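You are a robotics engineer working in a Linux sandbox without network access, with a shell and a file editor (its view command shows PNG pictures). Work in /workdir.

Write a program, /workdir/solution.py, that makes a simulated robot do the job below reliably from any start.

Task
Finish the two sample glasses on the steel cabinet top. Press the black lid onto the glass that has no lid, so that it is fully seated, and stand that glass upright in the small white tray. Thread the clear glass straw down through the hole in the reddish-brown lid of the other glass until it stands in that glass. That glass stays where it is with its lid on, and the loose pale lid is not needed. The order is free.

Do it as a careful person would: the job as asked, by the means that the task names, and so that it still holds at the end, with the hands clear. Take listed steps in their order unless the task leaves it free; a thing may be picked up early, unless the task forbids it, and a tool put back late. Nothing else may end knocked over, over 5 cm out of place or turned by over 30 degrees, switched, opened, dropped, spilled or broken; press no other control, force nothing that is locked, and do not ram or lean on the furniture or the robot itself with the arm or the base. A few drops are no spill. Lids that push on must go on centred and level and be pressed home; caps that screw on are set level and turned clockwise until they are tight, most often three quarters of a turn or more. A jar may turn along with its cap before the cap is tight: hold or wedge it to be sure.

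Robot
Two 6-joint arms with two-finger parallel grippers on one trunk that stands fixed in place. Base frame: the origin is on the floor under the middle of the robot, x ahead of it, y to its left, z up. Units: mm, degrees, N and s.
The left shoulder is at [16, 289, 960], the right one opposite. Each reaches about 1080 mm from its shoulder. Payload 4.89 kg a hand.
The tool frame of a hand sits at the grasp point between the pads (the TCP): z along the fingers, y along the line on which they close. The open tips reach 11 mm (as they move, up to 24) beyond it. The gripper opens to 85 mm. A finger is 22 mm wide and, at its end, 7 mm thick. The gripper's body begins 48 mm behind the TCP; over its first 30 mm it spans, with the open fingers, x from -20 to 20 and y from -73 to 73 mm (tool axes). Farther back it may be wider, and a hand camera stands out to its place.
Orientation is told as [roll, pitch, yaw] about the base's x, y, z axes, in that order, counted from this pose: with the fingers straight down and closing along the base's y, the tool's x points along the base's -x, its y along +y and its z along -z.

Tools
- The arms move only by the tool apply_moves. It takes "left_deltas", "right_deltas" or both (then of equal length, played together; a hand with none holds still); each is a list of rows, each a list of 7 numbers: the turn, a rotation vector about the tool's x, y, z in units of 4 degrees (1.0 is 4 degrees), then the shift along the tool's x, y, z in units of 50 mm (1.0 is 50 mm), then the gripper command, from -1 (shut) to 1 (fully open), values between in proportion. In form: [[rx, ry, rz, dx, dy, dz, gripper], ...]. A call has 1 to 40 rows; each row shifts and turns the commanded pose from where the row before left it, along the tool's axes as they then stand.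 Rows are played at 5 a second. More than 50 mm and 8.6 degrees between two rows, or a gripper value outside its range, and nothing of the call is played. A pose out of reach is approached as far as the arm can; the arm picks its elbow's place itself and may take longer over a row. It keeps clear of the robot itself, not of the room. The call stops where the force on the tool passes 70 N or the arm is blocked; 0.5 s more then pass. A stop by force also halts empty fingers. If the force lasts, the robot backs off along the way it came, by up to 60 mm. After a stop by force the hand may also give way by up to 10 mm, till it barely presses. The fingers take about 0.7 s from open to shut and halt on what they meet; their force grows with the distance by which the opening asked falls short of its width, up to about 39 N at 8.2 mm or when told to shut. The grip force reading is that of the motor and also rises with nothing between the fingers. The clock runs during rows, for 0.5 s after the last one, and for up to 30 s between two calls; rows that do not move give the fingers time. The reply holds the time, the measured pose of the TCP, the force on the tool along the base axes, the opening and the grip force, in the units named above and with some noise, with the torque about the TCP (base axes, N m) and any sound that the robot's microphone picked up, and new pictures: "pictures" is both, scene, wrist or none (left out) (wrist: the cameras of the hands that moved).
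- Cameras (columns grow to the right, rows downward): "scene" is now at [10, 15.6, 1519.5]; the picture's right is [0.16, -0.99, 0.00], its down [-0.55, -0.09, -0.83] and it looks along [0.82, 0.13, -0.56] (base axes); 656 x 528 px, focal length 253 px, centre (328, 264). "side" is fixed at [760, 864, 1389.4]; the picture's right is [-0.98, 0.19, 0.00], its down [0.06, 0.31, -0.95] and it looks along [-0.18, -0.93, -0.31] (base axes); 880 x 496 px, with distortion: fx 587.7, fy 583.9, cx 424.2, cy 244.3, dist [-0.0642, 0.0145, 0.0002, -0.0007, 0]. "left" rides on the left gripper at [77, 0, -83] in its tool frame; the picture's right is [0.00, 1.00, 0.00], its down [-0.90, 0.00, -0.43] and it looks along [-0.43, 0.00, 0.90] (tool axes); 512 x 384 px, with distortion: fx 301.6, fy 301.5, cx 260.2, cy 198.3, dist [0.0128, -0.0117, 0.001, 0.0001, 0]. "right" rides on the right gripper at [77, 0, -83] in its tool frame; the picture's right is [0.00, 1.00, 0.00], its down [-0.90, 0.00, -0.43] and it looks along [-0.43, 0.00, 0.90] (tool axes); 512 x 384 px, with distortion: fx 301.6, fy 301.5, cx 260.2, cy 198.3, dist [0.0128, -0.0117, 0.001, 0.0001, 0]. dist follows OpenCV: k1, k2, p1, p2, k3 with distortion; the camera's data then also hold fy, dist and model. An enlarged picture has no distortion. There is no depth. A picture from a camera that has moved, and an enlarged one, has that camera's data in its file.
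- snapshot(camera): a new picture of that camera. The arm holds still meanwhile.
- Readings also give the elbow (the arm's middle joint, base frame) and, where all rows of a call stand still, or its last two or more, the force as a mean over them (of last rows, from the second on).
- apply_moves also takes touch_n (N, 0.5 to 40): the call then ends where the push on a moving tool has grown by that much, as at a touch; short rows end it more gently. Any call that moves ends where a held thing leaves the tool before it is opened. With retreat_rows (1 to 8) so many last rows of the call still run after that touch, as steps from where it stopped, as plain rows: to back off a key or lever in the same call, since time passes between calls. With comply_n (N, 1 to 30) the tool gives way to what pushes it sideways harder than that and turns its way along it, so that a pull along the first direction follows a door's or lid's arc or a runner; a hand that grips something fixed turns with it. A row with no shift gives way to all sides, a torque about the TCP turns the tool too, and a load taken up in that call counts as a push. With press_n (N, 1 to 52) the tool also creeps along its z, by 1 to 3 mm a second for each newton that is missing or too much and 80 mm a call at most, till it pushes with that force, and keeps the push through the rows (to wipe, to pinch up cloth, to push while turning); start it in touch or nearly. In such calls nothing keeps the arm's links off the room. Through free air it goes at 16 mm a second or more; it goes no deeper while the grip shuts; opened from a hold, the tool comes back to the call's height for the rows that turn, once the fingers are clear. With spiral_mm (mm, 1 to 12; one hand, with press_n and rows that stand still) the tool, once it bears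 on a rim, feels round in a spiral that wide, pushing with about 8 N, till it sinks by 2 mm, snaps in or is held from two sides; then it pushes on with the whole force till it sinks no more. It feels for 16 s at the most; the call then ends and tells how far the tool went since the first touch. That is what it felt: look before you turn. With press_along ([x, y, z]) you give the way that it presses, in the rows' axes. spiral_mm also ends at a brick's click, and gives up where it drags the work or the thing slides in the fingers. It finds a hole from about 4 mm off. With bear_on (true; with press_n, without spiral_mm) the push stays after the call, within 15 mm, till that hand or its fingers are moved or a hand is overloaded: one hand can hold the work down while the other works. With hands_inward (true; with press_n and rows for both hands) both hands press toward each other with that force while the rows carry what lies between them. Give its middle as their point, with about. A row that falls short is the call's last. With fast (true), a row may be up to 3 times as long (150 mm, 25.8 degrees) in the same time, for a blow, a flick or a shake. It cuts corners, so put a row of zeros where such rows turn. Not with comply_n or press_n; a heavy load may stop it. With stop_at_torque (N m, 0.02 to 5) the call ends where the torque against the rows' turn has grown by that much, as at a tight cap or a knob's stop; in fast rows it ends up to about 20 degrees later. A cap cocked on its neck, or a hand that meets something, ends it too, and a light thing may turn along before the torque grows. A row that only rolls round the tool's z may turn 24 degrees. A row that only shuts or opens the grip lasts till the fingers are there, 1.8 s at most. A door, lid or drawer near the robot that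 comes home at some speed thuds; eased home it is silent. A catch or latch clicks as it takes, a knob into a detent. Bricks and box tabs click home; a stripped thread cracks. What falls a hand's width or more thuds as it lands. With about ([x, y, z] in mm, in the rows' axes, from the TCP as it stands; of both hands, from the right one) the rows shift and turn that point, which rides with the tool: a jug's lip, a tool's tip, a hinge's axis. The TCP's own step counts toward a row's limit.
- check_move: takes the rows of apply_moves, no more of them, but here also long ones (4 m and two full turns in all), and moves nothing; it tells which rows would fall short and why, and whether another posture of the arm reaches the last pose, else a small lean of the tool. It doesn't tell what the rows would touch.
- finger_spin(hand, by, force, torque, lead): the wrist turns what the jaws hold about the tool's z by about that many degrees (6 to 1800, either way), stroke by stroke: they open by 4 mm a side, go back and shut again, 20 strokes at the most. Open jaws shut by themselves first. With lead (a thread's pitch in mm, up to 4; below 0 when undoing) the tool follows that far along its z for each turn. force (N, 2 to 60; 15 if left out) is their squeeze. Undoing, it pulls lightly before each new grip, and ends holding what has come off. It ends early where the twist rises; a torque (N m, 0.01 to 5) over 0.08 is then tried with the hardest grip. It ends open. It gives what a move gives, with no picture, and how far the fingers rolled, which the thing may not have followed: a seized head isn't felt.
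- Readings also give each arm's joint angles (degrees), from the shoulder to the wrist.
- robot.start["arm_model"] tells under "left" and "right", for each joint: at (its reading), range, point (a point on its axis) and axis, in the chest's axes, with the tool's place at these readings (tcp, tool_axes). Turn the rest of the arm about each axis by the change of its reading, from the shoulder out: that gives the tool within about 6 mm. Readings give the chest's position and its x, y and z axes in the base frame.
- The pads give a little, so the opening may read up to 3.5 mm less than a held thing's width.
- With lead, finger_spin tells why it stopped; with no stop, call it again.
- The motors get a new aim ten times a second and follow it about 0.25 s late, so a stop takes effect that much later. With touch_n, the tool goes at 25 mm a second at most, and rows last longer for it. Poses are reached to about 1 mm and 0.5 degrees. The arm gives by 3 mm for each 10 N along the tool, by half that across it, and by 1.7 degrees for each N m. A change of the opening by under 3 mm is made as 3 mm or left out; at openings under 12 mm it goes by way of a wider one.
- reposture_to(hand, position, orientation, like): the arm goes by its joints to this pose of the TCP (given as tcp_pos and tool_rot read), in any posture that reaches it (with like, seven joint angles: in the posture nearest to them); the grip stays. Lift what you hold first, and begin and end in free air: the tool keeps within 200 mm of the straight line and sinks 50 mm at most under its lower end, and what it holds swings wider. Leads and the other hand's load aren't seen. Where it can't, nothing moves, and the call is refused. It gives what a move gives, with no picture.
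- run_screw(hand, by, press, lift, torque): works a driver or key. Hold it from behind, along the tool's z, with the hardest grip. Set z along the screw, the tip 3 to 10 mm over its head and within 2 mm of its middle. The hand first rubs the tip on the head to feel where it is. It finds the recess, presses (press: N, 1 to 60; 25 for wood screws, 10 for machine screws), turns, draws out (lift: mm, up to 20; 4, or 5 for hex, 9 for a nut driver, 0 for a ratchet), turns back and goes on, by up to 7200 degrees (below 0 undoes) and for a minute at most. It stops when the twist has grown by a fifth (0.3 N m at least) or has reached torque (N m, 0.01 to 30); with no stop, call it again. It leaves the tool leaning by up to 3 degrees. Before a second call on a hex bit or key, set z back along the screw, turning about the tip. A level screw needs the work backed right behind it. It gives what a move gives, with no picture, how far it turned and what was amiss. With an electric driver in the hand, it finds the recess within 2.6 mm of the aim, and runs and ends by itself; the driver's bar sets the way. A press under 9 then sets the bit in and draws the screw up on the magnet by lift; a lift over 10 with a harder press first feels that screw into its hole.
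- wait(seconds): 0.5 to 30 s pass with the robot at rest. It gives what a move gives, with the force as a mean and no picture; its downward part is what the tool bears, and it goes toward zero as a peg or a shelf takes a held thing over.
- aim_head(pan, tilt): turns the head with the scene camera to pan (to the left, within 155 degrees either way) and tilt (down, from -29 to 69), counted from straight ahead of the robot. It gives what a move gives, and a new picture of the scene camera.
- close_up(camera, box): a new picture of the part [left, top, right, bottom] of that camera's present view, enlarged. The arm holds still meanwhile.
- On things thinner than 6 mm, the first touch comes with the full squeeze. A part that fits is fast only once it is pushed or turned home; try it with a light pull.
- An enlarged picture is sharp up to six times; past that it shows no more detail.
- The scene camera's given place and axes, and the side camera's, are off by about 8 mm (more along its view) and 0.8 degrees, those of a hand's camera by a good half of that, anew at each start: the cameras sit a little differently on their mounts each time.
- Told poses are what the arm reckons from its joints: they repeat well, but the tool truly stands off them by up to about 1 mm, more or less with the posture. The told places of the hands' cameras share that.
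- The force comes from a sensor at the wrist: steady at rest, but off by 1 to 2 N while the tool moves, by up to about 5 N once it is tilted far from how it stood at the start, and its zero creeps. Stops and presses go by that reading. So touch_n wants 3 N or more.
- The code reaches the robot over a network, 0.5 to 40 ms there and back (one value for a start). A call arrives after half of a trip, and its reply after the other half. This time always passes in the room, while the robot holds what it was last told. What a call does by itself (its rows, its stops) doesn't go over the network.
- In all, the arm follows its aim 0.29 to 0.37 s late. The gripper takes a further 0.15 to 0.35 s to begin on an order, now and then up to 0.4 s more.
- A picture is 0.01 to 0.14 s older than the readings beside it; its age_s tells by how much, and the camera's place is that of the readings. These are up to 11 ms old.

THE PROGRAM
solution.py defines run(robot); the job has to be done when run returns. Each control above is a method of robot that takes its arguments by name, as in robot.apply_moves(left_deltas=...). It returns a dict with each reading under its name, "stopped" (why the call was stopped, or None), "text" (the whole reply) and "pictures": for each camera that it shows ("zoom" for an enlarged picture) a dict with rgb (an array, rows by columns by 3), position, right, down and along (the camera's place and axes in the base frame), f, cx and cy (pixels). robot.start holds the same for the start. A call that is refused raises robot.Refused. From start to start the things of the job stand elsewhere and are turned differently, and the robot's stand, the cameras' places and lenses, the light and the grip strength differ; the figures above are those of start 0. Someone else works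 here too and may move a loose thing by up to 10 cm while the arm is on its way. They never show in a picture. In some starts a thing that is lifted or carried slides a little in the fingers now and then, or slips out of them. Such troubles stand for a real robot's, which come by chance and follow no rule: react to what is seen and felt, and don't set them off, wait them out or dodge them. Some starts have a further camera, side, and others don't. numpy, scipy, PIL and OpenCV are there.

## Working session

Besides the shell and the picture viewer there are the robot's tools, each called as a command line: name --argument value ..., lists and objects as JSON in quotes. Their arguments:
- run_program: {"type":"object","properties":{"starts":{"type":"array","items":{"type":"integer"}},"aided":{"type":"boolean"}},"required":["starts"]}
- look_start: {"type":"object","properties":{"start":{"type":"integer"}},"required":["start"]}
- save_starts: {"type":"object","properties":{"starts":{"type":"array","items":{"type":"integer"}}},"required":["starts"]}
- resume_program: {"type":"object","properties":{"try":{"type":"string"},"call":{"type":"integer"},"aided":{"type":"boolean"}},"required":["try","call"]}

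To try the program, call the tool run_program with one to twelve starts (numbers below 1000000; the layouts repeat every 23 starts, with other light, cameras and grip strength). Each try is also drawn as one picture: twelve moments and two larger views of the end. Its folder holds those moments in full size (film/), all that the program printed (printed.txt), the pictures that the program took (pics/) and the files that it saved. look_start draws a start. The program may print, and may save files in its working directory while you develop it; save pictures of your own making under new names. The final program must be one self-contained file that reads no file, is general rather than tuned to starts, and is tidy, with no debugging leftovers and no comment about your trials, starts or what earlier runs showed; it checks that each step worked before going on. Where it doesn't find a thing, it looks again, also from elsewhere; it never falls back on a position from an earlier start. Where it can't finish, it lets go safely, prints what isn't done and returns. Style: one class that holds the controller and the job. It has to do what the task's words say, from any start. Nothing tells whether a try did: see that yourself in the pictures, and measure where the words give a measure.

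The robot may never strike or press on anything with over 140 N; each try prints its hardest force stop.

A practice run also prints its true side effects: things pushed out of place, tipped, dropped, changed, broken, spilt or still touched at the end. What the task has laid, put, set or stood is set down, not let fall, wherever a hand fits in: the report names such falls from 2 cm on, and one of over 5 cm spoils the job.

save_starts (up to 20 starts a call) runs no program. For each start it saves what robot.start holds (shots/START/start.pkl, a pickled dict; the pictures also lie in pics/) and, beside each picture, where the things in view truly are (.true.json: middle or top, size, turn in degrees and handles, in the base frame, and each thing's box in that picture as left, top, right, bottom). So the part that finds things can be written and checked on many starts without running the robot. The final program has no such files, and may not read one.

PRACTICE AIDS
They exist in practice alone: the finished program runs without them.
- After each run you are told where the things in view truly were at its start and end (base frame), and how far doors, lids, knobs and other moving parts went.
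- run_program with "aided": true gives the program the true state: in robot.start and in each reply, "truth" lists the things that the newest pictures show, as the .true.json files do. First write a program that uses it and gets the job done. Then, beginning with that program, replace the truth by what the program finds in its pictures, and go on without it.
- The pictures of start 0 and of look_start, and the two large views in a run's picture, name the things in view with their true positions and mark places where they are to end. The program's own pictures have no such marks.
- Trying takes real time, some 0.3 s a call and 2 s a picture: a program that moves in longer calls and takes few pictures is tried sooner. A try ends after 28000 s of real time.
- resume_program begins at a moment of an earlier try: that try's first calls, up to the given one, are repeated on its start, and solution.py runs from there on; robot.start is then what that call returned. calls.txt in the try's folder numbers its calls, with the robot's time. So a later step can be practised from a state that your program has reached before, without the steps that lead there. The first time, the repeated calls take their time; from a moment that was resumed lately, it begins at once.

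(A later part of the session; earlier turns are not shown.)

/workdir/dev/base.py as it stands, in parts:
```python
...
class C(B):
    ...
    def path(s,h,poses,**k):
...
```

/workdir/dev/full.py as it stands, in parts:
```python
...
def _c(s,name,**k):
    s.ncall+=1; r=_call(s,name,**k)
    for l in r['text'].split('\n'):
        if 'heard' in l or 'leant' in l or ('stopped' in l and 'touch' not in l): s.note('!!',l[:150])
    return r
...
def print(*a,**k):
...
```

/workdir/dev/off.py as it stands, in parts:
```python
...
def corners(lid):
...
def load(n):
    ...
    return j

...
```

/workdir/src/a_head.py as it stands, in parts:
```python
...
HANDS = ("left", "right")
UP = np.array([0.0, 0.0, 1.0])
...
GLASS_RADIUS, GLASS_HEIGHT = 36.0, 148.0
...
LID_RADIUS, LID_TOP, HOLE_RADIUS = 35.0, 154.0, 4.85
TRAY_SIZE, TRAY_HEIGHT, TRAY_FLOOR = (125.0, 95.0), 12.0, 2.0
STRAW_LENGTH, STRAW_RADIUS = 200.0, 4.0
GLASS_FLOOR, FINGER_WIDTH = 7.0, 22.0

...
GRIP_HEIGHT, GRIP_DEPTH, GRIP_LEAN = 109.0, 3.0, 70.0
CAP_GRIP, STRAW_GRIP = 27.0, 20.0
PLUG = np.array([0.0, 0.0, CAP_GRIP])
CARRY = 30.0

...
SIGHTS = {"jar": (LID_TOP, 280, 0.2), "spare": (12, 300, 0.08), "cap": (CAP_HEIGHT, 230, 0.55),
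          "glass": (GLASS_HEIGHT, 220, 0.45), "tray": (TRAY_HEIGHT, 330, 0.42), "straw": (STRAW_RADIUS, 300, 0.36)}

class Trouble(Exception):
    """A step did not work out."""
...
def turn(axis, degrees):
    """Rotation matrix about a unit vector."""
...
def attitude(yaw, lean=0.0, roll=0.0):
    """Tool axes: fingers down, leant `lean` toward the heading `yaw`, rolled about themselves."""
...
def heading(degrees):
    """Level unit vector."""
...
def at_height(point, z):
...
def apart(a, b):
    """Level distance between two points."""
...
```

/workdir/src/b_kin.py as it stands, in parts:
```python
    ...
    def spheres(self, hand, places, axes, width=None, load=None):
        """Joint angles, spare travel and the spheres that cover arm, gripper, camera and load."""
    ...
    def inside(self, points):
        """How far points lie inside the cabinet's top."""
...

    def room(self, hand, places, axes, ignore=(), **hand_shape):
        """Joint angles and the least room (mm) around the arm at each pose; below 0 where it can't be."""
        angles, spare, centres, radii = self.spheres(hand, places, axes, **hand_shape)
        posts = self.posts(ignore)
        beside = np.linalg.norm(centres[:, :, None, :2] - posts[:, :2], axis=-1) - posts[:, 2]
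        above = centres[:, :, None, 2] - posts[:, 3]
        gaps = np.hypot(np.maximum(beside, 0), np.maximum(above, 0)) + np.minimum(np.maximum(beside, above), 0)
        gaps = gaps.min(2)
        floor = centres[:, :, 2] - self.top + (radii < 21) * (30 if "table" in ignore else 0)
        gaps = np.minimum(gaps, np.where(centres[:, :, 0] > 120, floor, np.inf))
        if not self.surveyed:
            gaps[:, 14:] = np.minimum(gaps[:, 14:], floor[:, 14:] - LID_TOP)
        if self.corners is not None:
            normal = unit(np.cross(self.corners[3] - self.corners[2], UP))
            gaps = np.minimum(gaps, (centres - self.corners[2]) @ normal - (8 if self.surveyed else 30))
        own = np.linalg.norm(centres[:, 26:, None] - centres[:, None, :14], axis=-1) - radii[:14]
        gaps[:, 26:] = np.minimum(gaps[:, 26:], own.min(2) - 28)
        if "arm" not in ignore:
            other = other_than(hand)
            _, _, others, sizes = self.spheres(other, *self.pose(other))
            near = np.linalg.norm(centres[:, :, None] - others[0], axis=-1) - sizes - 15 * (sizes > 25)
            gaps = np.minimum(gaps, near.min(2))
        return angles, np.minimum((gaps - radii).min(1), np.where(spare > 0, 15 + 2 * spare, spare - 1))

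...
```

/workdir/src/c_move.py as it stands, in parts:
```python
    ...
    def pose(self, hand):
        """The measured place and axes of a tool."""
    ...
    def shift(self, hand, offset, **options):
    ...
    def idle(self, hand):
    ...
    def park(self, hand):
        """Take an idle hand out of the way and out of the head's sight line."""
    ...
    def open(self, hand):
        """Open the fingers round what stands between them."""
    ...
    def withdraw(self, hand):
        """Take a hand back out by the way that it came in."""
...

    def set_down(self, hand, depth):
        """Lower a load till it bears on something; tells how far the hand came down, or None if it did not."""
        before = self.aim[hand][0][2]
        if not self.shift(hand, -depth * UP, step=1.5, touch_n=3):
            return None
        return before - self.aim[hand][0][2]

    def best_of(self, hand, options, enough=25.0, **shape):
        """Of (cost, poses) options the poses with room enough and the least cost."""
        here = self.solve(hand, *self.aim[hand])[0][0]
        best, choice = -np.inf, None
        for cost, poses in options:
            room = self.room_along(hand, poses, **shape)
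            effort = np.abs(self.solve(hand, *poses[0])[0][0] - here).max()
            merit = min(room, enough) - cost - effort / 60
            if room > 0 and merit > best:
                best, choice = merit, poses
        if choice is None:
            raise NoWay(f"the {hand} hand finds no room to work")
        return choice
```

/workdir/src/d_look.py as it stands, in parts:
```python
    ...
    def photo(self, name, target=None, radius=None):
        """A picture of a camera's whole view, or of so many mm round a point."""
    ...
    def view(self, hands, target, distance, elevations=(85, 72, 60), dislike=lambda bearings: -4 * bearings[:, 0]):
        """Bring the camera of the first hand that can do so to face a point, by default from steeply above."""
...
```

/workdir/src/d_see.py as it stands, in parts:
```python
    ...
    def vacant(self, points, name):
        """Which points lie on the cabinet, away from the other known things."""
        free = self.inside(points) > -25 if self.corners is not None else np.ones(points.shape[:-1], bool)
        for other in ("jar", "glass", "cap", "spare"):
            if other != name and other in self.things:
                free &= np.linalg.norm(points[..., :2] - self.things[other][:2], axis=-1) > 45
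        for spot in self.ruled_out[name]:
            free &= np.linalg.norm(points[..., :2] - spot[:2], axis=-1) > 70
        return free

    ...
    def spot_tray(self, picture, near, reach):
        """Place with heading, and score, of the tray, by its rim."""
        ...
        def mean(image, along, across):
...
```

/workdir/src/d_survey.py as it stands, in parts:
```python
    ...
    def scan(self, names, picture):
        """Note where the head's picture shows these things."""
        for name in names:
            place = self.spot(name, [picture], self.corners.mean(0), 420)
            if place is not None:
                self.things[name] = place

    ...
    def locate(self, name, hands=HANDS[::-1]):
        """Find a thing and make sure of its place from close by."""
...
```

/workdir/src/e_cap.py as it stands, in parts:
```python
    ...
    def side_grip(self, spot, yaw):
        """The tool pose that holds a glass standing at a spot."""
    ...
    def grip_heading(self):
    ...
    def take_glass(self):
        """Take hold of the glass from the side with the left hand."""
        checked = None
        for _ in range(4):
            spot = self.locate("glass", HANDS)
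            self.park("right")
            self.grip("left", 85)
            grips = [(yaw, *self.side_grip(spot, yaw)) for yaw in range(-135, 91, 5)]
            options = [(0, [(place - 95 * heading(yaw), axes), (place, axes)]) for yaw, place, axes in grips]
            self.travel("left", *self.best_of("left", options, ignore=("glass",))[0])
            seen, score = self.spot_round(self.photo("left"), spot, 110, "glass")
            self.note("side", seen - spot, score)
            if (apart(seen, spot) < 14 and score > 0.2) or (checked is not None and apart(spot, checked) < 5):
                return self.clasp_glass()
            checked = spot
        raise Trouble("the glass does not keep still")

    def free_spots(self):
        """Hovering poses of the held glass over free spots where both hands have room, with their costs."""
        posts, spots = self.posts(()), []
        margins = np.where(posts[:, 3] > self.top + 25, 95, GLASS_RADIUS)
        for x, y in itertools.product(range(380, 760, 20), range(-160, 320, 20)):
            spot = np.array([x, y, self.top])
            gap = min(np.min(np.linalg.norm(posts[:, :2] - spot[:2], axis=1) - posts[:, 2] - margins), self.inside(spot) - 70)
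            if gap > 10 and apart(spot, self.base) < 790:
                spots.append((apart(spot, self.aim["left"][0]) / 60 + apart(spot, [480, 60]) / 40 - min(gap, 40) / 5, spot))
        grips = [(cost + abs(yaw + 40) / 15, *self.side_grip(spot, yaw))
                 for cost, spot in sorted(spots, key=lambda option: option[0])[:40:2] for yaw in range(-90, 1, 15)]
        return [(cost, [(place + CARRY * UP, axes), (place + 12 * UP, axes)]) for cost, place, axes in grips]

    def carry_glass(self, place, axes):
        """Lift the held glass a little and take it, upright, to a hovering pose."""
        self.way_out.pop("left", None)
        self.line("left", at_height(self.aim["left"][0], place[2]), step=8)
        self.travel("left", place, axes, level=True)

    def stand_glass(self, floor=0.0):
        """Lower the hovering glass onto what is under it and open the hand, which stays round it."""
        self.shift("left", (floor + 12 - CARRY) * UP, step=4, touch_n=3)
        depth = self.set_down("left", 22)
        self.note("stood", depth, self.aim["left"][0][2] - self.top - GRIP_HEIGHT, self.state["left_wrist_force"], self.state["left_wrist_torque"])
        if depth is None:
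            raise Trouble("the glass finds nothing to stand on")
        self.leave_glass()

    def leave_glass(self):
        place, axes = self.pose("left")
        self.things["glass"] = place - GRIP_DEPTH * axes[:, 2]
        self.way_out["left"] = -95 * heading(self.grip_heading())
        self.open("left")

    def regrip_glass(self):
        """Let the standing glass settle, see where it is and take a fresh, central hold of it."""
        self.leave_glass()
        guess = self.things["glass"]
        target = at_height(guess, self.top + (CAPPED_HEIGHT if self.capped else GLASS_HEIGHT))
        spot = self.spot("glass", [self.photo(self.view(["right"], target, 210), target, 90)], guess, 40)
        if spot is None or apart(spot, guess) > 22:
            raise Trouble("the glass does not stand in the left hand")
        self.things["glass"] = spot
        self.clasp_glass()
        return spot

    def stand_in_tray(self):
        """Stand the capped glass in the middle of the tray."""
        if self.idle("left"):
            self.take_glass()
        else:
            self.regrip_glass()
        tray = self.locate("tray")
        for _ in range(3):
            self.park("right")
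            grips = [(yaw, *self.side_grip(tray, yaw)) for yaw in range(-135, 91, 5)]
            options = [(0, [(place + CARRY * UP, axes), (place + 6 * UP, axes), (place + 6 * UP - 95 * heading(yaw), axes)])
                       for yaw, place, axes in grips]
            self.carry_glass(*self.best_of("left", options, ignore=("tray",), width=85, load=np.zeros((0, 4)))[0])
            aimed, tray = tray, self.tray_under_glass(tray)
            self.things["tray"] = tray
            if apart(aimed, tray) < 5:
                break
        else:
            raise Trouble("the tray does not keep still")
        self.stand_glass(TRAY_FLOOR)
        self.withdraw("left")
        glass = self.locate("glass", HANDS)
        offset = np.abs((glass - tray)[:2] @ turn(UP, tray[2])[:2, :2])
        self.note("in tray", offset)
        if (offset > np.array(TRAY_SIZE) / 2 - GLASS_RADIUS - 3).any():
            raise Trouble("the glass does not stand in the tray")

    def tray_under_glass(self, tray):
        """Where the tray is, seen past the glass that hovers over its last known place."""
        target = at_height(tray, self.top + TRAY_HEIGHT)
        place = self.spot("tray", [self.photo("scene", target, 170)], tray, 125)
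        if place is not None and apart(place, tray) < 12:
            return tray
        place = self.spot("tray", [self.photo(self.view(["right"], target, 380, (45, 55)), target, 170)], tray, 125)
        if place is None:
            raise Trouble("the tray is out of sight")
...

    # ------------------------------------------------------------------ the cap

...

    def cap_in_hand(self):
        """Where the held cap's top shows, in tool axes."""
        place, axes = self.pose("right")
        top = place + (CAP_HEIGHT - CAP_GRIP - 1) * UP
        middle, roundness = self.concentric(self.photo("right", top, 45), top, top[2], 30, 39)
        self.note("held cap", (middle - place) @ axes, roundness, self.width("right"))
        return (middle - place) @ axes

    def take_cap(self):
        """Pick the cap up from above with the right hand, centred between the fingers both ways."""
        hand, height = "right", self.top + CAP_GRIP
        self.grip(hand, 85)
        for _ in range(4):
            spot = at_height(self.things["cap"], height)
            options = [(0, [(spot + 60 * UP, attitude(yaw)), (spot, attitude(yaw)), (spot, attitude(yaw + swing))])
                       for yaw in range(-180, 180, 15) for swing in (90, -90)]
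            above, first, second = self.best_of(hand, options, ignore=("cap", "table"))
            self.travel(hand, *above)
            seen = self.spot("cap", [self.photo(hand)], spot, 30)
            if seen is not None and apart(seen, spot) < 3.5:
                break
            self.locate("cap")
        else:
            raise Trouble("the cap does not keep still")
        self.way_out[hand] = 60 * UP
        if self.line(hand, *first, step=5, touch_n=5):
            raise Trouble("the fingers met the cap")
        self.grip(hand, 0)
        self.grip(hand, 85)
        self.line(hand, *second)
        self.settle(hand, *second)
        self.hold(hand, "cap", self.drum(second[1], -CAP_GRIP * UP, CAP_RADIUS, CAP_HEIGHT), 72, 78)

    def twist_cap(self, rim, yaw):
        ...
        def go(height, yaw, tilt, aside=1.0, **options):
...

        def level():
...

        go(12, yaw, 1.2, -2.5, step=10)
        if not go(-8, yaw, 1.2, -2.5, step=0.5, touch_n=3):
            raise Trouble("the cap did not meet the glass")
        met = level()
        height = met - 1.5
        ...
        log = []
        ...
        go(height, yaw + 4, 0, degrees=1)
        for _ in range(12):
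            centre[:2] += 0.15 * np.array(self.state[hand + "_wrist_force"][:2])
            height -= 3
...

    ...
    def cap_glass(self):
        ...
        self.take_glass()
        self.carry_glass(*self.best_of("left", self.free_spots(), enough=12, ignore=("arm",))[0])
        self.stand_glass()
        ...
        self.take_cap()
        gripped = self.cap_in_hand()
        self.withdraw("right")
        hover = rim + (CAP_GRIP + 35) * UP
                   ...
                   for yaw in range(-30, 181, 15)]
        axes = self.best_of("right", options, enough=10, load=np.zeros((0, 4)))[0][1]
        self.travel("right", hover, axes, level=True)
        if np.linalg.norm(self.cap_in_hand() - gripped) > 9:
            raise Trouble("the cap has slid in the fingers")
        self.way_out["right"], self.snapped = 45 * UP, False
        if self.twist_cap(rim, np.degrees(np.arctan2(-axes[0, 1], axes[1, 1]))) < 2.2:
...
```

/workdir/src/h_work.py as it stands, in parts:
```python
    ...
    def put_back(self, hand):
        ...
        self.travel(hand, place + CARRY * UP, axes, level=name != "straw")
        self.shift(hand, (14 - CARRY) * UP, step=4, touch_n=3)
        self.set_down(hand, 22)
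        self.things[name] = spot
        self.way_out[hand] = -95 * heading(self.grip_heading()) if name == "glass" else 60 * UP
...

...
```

View /tmp/m1.png

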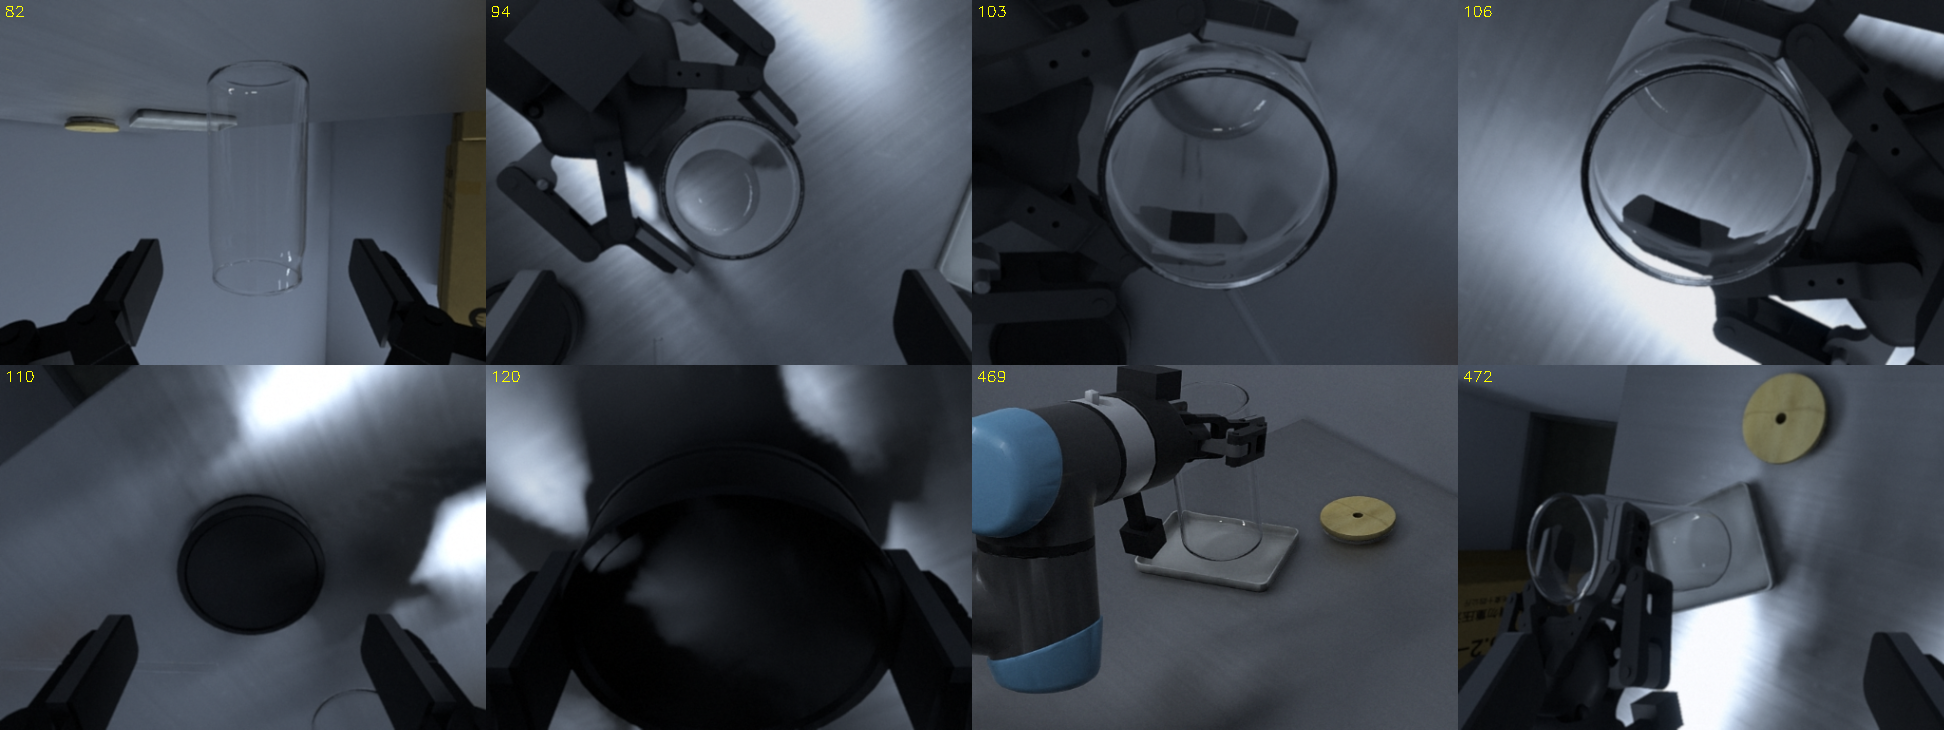

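```bash
cd /workdir; cat > dev/ed.py <<'E'
def sub(f,a,b):
    f='/workdir/src/'+f; s=open(f).read(); assert s.count(a)>=1,(f,a); open(f,'w').write(s.replace(a,b,1))
def cut(f,a,b,new):
    f='/workdir/src/'+f; s=open(f).read(); i=s.index(a); j=s.index(b,i+1) if b else len(s); open(f,'w').write(s[:i]+new+s[j:])
E
python - <<'E'
import sys; sys.path.insert(0,'dev')
from ed import *
sub('a_head.py','12.0, 2.0','12.0, 4.0'); sub('a_head.py','= 7.0, 22.0','= 4.0, 22.0'); sub('a_head.py','CARRY = 30.0','CARRY = 42.0'); sub('a_head.py','300, 0.36)','300, 0.3)')
sub('b_kin.py','ignore=(), **hand_shape):','ignore=(), other_pose=None, **hand_shape):')
sub('b_kin.py','self.spheres(other, *self.pose(other))','self.spheres(other, *(other_pose or self.pose(other)))')
sub('c_move.py','enough=25.0, **shape','enough=25.0, least=0.0, **shape'); sub('c_move.py','if room > 0 and merit','if room > least and merit')
sub('d_see.py','''if other != name and other in self.things:''','''if other != name and other in self.things and {name, other} != {"glass", "tray"}:''')
cut('e_cap.py','    def free_spots','    def carry_glass','''    def room_for_cap(self, left):
        """The right hand's room for picking up the cap while the left hand stands at a pose."""
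        yaws, spot = range(-180, 180, 30), at_height(self.things["cap"], self.top + CAP_GRIP)
        room = np.min([self.room("right", [spot + z * UP] * len(yaws), [attitude(yaw) for yaw in yaws],
                                 ("cap", "table"), left, width=85)[1] for z in (0, 60)], 0)
        return max(room[first:first + 4].min() for first in range(len(yaws) - 3))

    def work_place(self):
        """The left hand's pose with the glass hovering over a free spot where both hands have room."""
        posts, spots, options = self.posts(()), [], []
        margins = np.where(posts[:, 3] > self.top + 25, 85, GLASS_RADIUS)
        for x, y in itertools.product(range(380, 760, 20), range(-160, 320, 20)):
            spot = np.array([x, y, self.top])
            gap = min(np.min(np.linalg.norm(posts[:, :2] - spot[:2], axis=1) - posts[:, 2] - margins), self.inside(spot) - 60)
            if gap > 10 and apart(spot, self.base) < 790:
                spots.append((apart(spot, self.aim["left"][0]) / 60 + apart(spot, [480, 60]) / 40 - min(gap, 40) / 5, spot))
        for (cost, spot), yaw in itertools.product(sorted(spots, key=lambda option: option[0])[:80:2], range(-90, 16, 15)):
            place, axes = self.side_grip(spot, yaw)
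            cost += abs(yaw + 40) / 15 + 2 * max(0, 20 - self.room_for_cap((place, axes)))
            options.append((cost, [(place + CARRY * UP, axes), (place, axes), (place - 95 * heading(yaw), axes)]))
        return self.best_of("left", options, enough=12, ignore=("arm",), width=85, load=np.zeros((0, 4)))[0]

''')
sub('e_cap.py','''self.carry_glass(*self.best_of("left", self.free_spots(), enough=12, ignore=("arm",))[0])''','self.carry_glass(*self.work_place())')
cut('e_cap.py','    def stand_glass','    def leave_glass','''    def stand_glass(self):
        """Lower the hovering glass onto what is under it and open the hand, which stays round it."""
        if not self.shift("left", -(CARRY + 8) * UP, step=1.5, touch_n=3):
            raise Trouble("the glass finds nothing to stand on")
        self.note("stood", self.aim["left"][0][2] - self.top - GRIP_HEIGHT, self.state["left_wrist_force"], self.state["left_wrist_torque"])
        self.leave_glass()

''')
sub('e_cap.py','''        """Let the standing glass settle, see where it is and take a fresh, central hold of it."""
        self.leave_glass()
''','''        """See where the glass stands between the open fingers and take a fresh, central hold of it."""
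''')
cut('e_cap.py','    def stand_in_tray','    # ------------------------------------------------------------------ the cap','''    def stand_in_tray(self):
        """Stand the capped glass in the middle of the tray."""
        tray = self.locate("tray")
        if self.idle("left"):
            self.take_glass()
        else:
            self.leave_glass()
            self.regrip_glass()
        self.park("right")
        grips = [(yaw, *self.side_grip(tray, yaw)) for yaw in range(-135, 91, 5)]
        options = [(0, [(place + CARRY * UP, axes), (place + TRAY_FLOOR * UP, axes),
                        (place + TRAY_FLOOR * UP - 95 * heading(yaw), axes)]) for yaw, place, axes in grips]
        self.carry_glass(*self.best_of("left", options, ignore=("tray",), width=85, load=np.zeros((0, 4)))[0])
        self.confirm_tray(tray)
        self.stand_glass()
        self.withdraw("left")
        glass = self.locate("glass", HANDS)
        offset = np.abs((glass - tray)[:2] @ turn(UP, tray[2])[:2, :2])
        self.note("in tray", offset)
        if (offset > np.array(TRAY_SIZE) / 2 - GLASS_RADIUS - 3).any():
            raise Trouble("the glass does not stand in the tray")

    def confirm_tray(self, tray):
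        """Make sure that the tray, partly hidden by the hovering glass, is still in its place."""
        target = at_height(tray, self.top + TRAY_HEIGHT)
        for camera in ("scene", "right"):
            if camera == "right":
                self.view([camera], target, 380, (45, 55))
            place, score = self.spot_tray(self.photo(camera, target, 170), tray, 125)
            self.note("tray again", place - tray, score)
            if score > 0.3 and apart(place, tray) < 22:
                return
        raise Trouble("the tray is no longer in its place")

''')
cut('e_cap.py','    def cap_in_hand','    def take_cap','')
sub('e_cap.py','        gripped = self.cap_in_hand()\n','')
cut('e_cap.py','        if np.linalg.norm(self.cap_in_hand()','        self.way_out["right"], self.snapped','')
sub('e_cap.py','enough=10, load=np.zeros((0, 4)))[0][1]','enough=10, least=-12, load=np.zeros((0, 4)))[0][1]')
sub('e_cap.py','''        go(12, yaw, 1.2, -2.5, step=10)
        if not go(-8, yaw, 1.2, -2.5, step=0.5, touch_n=3):
            raise Trouble("the cap did not meet the glass")
''','''        go(30, yaw, 1.2, -2.5)
        for step in (1.5, 0.5):
            go(level() + 3, yaw, 1.2, -2.5)
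            if not go(-8, yaw, 1.2, -2.5, step=step, touch_n=3):
                raise Trouble("the cap did not meet the glass")
''')
sub('e_cap.py','''            self.note("side", seen - spot, score)
            if (apart(seen, spot) < 14 and score > 0.2) or''','''            ahead, aside = (seen - spot)[:2] @ turn(UP, self.grip_heading())[:2, :2]
            self.note("side", ahead, aside, score)
            if (score > 0.2 and abs(aside) < 7 and -15 < ahead < 28) or''')
cut('c_move.py','    def set_down','    def best_of','')
sub('h_work.py','''        self.shift(hand, (14 - CARRY) * UP, step=4, touch_n=3)
        self.set_down(hand, 22)
''','''        self.shift(hand, -(CARRY + 3) * UP, step=1.5, touch_n=3)
''')
sub('g_straw.py','for _ in range(12):\n            offset','for _ in range(16):\n            offset')
sub('d_survey.py','''            place = self.spot(name, [picture], self.corners.mean(0), 420)
            if place is not None:
''','''            known = self.things.get(name)
            place = self.spot(name, [picture], *((self.corners.mean(0), 420) if known is None else (known, 130)))
            if place is not None and (known is None or apart(place, known) > 20 or not self.surveyed):
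''')
E
sed -i "s/and 'touch' not in l)/and 'as much as was asked' not in l)/" dev/full.py
cat > dev/lg.sh <<'E'
#!/bin/bash
# lg.sh run [grep-pattern]
for d in /workdir/runs/$1*; do echo "== ${d##*/}"; grep -E "${2:->>|!!}" $d/log.txt | cut -c1-${3:-170}; done
E
chmod +x dev/lg.sh; dev/b.sh full
cat > dev/p2.py <<'E'
import sys,time; sys.path.insert(0,'/workdir/dev')
from off import *
for n in range(23):
    j=load(n); j.surveyed=True; g=j.things.pop('glass'); j.aim['left']=j.side_grip(g,-20); t=time.time()
    try:
        p,R=j.work_place(); print(n,p[:2].round(),round(np.degrees(np.arctan2(R[1,2],R[0,2]))),round(j.room_for_cap((p-CARRY*UP,R))),'%.1fs'%(time.time()-t),end=' | ')
    except Trouble as e: print(n,e)
E
python dev/p2.py
```

```text
0 [582. 158.] -45 38 1.2s | 1 [523. 159.] -15 37 0.5s | 2 [582. 138.] -45 46 0.7s | 3 [622.  18.] -45 22 1.5s | 4 [522. 119.] -30 43 1.5s | 5 [582. 158.] -45 46 1.5s | 6 [582. 159.] -30 36 1.5s | 7 [522. 118.] -45 46 1.4s | 8 [463. 119.] -15 45 1.2s | 9 [522. 118.] -45 46 1.4s | 10 [562.  99.] -30 26 1.5s | 11 [582.  78.] -45 41 1.5s | 12 [523. 159.] -15 41 1.1s | 13 [522. 119.] -30 46 1.5s | 14 [562. 139.] -30 46 1.5s | 15 [562.  98.] -45 37 1.5s | 16 [562. 179.] -30 46 1.4s | 17 [642.  19.] -30 23 1.5s | 18 [542. 119.] -30 46 1.5s | 19 [562.  99.] -30 46 1.5s | 20 [582.  58.] -45 25 1.5s | 21 [502.  78.] -45 46 0.6s | 22 [542. 118.] -45 42 1.4s | 
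```

```bash
cd /workdir; ls; wc -l src/*.py solution.py; cat src/e_cap.py
```

```text
dev
pics
runs
shots
solution.py
src
start0
    98 src/a_head.py
   132 src/b_kin.py
   174 src/c_move.py
    82 src/d_look.py
   291 src/d_see.py
   135 src/d_survey.py
   268 src/e_cap.py
   142 src/g_straw.py
    56 src/h_work.py
  1425 solution.py
  2803 total

    # ------------------------------------------------------------------ the glass

    @staticmethod
    def drum(axes, foot, radius, height):
        """Small spheres, in tool axes, round an upright cylinder whose foot lies at `foot` from the TCP."""
        points = [foot + (radius - 5) * heading(a) + z * UP
                  for a in range(0, 360, 45) for z in np.linspace(5, height - 5, 2 + int(height // 70))]
        return np.column_stack([np.array(points) @ axes, np.full(len(points), 5.0)])

    def side_grip(self, spot, yaw):
        """The tool pose that holds a glass standing at a spot."""
        axes = attitude(yaw, GRIP_LEAN)
        return at_height(spot, self.top + GRIP_HEIGHT) + GRIP_DEPTH * axes[:, 2], axes

    def grip_heading(self):
        return np.degrees(np.arctan2(*self.aim["left"][1][1::-1, 2]))

    def clasp_glass(self):
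        """Shut the left hand, which lies open round the glass or just before it, on the glass."""
        spot, yaw = self.things["glass"], self.grip_heading()
        place, axes = self.side_grip(spot, yaw)
        self.way_out["left"] = -95 * heading(yaw)
        self.line("left", place, axes, step=10)
        self.settle("left", place, axes, within=1.0)
        height = CAPPED_HEIGHT if self.capped else GLASS_HEIGHT
        self.hold("left", "glass", self.drum(axes, at_height(spot, self.top) - place, GLASS_RADIUS, height), 62, 75)

    def take_glass(self):
        """Take hold of the glass from the side with the left hand."""
        checked = None
        for _ in range(4):
            spot = self.locate("glass", HANDS)
            self.park("right")
            self.grip("left", 85)
            grips = [(yaw, *self.side_grip(spot, yaw)) for yaw in range(-135, 91, 5)]
            options = [(0, [(place - 95 * heading(yaw), axes), (place, axes)]) for yaw, place, axes in grips]
            self.travel("left", *self.best_of("left", options, ignore=("glass",))[0])
            seen, score = self.spot_round(self.photo("left"), spot, 110, "glass")
            ahead, aside = (seen - spot)[:2] @ turn(UP, self.grip_heading())[:2, :2]
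            self.note("side", ahead, aside, score)
            if (score > 0.2 and abs(aside) < 7 and -15 < ahead < 28) or (checked is not None and apart(spot, checked) < 5):
                return self.clasp_glass()
            checked = spot
        raise Trouble("the glass does not keep still")

    def room_for_cap(self, left):
        """The right hand's room for picking up the cap while the left hand stands at a pose."""
        yaws, spot = range(-180, 180, 30), at_height(self.things["cap"], self.top + CAP_GRIP)
        room = np.min([self.room("right", [spot + z * UP] * len(yaws), [attitude(yaw) for yaw in yaws],
                                 ("cap", "table"), left, width=85)[1] for z in (0, 60)], 0)
        return max(room[first:first + 4].min() for first in range(len(yaws) - 3))

    def work_place(self):
        """The left hand's pose with the glass hovering over a free spot where both hands have room."""
        posts, spots, options = self.posts(()), [], []
        margins = np.where(posts[:, 3] > self.top + 25, 85, GLASS_RADIUS)
        for x, y in itertools.product(range(380, 760, 20), range(-160, 320, 20)):
            spot = np.array([x, y, self.top])
            gap = min(np.min(np.linalg.norm(posts[:, :2] - spot[:2], axis=1) - posts[:, 2] - margins), self.inside(spot) - 60)
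            if gap > 10 and apart(spot, self.base) < 790:
                spots.append((apart(spot, self.aim["left"][0]) / 60 + apart(spot, [480, 60]) / 40 - min(gap, 40) / 5, spot))
        for (cost, spot), yaw in itertools.product(sorted(spots, key=lambda option: option[0])[:80:2], range(-90, 16, 15)):
            place, axes = self.side_grip(spot, yaw)
            cost += abs(yaw + 40) / 15 + 2 * max(0, 20 - self.room_for_cap((place, axes)))
            options.append((cost, [(place + CARRY * UP, axes), (place, axes), (place - 95 * heading(yaw), axes)]))
        return self.best_of("left", options, enough=12, ignore=("arm",), width=85, load=np.zeros((0, 4)))[0]

    def carry_glass(self, place, axes):
        """Lift the held glass a little and take it, upright, to a hovering pose."""
        self.way_out.pop("left", None)
        self.line("left", at_height(self.aim["left"][0], place[2]), step=8)
        self.travel("left", place, axes, level=True)

    def stand_glass(self):
        """Lower the hovering glass onto what is under it and open the hand, which stays round it."""
        if not self.shift("left", -(CARRY + 8) * UP, step=1.5, touch_n=3):
            raise Trouble("the glass finds nothing to stand on")
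        self.note("stood", self.aim["left"][0][2] - self.top - GRIP_HEIGHT, self.state["left_wrist_force"], self.state["left_wrist_torque"])
        self.leave_glass()

    def leave_glass(self):
        place, axes = self.pose("left")
        self.things["glass"] = place - GRIP_DEPTH * axes[:, 2]
        self.way_out["left"] = -95 * heading(self.grip_heading())
        self.open("left")

    def regrip_glass(self):
        """See where the glass stands between the open fingers and take a fresh, central hold of it."""
        guess = self.things["glass"]
        target = at_height(guess, self.top + (CAPPED_HEIGHT if self.capped else GLASS_HEIGHT))
        spot = self.spot("glass", [self.photo(self.view(["right"], target, 210), target, 90)], guess, 40)
        if spot is None or apart(spot, guess) > 22:
            raise Trouble("the glass does not stand in the left hand")
        self.things["glass"] = spot
        self.clasp_glass()
        return spot

    def stand_in_tray(self):
        """Stand the capped glass in the middle of the tray."""
        tray = self.locate("tray")
        if self.idle("left"):
            self.take_glass()
        else:
            self.leave_glass()
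            self.regrip_glass()
        self.park("right")
        grips = [(yaw, *self.side_grip(tray, yaw)) for yaw in range(-135, 91, 5)]
        options = [(0, [(place + CARRY * UP, axes), (place + TRAY_FLOOR * UP, axes),
                        (place + TRAY_FLOOR * UP - 95 * heading(yaw), axes)]) for yaw, place, axes in grips]
        self.carry_glass(*self.best_of("left", options, ignore=("tray",), width=85, load=np.zeros((0, 4)))[0])
        self.confirm_tray(tray)
        self.stand_glass()
        self.withdraw("left")
        glass = self.locate("glass", HANDS)
        offset = np.abs((glass - tray)[:2] @ turn(UP, tray[2])[:2, :2])
        self.note("in tray", offset)
        if (offset > np.array(TRAY_SIZE) / 2 - GLASS_RADIUS - 3).any():
            raise Trouble("the glass does not stand in the tray")

    def confirm_tray(self, tray):
        """Make sure that the tray, partly hidden by the hovering glass, is still in its place."""
        target = at_height(tray, self.top + TRAY_HEIGHT)
        for camera in ("scene", "right"):
            if camera == "right":
                self.view([camera], target, 380, (45, 55))
            place, score = self.spot_tray(self.photo(camera, target, 170), tray, 125)
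            self.note("tray again", place - tray, score)
            if score > 0.3 and apart(place, tray) < 22:
                return
        raise Trouble("the tray is no longer in its place")

    # ------------------------------------------------------------------ the cap

    def measure_rim(self, guess):
        """The middle of the glass's rim from two opposite views, in which the camera's errors cancel."""
        rim = at_height(guess, self.top + GLASS_HEIGHT - 1)
        options = [(0, [(rim + 95 * UP, attitude(yaw + part)) for part in (0, 90, 180)]) for yaw in range(-180, 1, 15)]
        found = []
        for pose in self.best_of("right", options)[::2]:
            self.travel("right", *pose)
            middle, roundness = self.concentric(self.photo("right", rim, 55), rim, rim[2], 28, 39)
            self.note("rim", middle, roundness)
            if roundness < 0.25:
                raise Trouble("the glass's rim was not seen")
            found.append(middle)
        return np.mean(found, 0) + UP

    def take_cap(self):
        """Pick the cap up from above with the right hand, centred between the fingers both ways."""
        hand, height = "right", self.top + CAP_GRIP
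        self.grip(hand, 85)
        for _ in range(4):
            spot = at_height(self.things["cap"], height)
            options = [(0, [(spot + 60 * UP, attitude(yaw)), (spot, attitude(yaw)), (spot, attitude(yaw + swing))])
                       for yaw in range(-180, 180, 15) for swing in (90, -90)]
            above, first, second = self.best_of(hand, options, ignore=("cap", "table"))
            self.travel(hand, *above)
            seen = self.spot("cap", [self.photo(hand)], spot, 30)
            if seen is not None and apart(seen, spot) < 3.5:
                break
            self.locate("cap")
        else:
            raise Trouble("the cap does not keep still")
        self.way_out[hand] = 60 * UP
        if self.line(hand, *first, step=5, touch_n=5):
            raise Trouble("the fingers met the cap")
        self.grip(hand, 0)
        self.grip(hand, 85)
        self.line(hand, *second)
        self.settle(hand, *second)
        self.hold(hand, "cap", self.drum(second[1], -CAP_GRIP * UP, CAP_RADIUS, CAP_HEIGHT), 72, 78)

    def twist_cap(self, rim, yaw):
        """Work the cap's plug into the glass: set on slightly tilted, it finds its way in under a light, steady twist."""
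        hand, centre = "right", rim.copy()

        def go(height, yaw, tilt, aside=1.0, **options):
            axes = attitude(yaw) @ turn([1, 0, 0], tilt)
            return self.line(hand, centre + height * UP + aside * heading(yaw + 90) - axes @ PLUG, axes, about=PLUG, **options)

        def level():
            place, axes = self.pose(hand)
            return (place + axes @ PLUG)[2] - rim[2]

        go(30, yaw, 1.2, -2.5)
        for step in (1.5, 0.5):
            go(level() + 3, yaw, 1.2, -2.5)
            if not go(-8, yaw, 1.2, -2.5, step=step, touch_n=3):
                raise Trouble("the cap did not meet the glass")
        met = level()
        height = met - 1.5
        go(height, yaw, 1.2, -2.5)
        go(height, yaw, 1.2, step=0.5)
        log = []
        for stroke in range(20):
            force = np.array(self.state[hand + "_wrist_force"])
            centre[:2] += 0.15 * (force + 3 * heading(yaw + 90))[:2]
            height += 0.27 * (force[2] - 4)
            yaw -= 7.5
            go(height, yaw, max(0.5, 1.2 - stroke / 19), degrees=0.4)
            log.append(round(level(), 1))
            if stroke >= 13 and level() < met - 2.0:
                break
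        self.note("twist", round(met, 1), *log, centre - rim)
        go(height, yaw + 4, 0, degrees=1)
        for _ in range(12):
            centre[:2] += 0.15 * np.array(self.state[hand + "_wrist_force"][:2])
            height -= 3
            if go(height, yaw + 4, 0, step=1.5) or self.state[hand + "_wrist_force"][2] > 18:
                break
        sunk = met - level()
        go(level() - 1, yaw + 4, 0)
        self.note("sunk", sunk)
        return sunk

    def press(self, spot, force):
        """Press straight down with the shut fingers of the right hand; tells the height of their tips under load."""
        hand, tips = "right", self.finger_tips(0) * UP
        self.line(hand, spot + tips, step=12)
        self.shift(hand, -25 * UP, step=2, touch_n=4)
        for _ in range(12):
            lacking = force - self.state[hand + "_wrist_force"][2]
            if lacking < 0 or self.shift(hand, -min(6, 2 + lacking / 3) * UP, step=2):
                break
        height = (self.pose(hand)[0] - tips)[2]
        self.line(hand, spot + tips, step=10)
        return height

    def press_home(self, rim):
        """Press the started cap home, in the middle and round its edge; tells whether it sits level and fully down."""
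        self.grip("right", 0)
        above = rim + (CAP_HEIGHT + 5) * UP
        for _ in range(2):
            self.press(above, 50)
            heights = np.array([self.press(above + 22 * heading(a), 50) for a in (0, 180, 90, 270)])
            heights -= self.top + CAPPED_HEIGHT
            self.note("pressed", heights, self.snapped)
            if np.ptp(heights) < 1.2 and heights.mean() < (3 if self.snapped else 0.8):
                return True
        return False

    def cap_glass(self):
        """The left hand holds the glass on a free spot while the right one puts the cap on."""
        for name in ("straw", "tray", "cap"):
            if name in self.wanted:
                self.locate(name)
        self.take_glass()
        self.carry_glass(*self.work_place())
        self.stand_glass()
        rim = self.measure_rim(self.regrip_glass())
        self.take_cap()
        self.withdraw("right")
        hover = rim + (CAP_GRIP + 35) * UP
        options = [(abs(yaw - 60) / 10, [(hover - 30 * UP, attitude(yaw - part)) for part in (0, 75, 150)])
                   for yaw in range(-30, 181, 15)]
        axes = self.best_of("right", options, enough=10, least=-12, load=np.zeros((0, 4)))[0][1]
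        self.travel("right", hover, axes, level=True)
        self.way_out["right"], self.snapped = 45 * UP, False
        if self.twist_cap(rim, np.degrees(np.arctan2(-axes[0, 1], axes[1, 1]))) < 2.2:
            raise Trouble("the cap does not start into the glass")
        self.open("right")
        self.shift("right", 40 * UP, step=12)
        self.capped = True
        seated = self.press_home(rim)
        self.withdraw("right")
        if not seated:
            raise Trouble("the cap is not fully seated")
```

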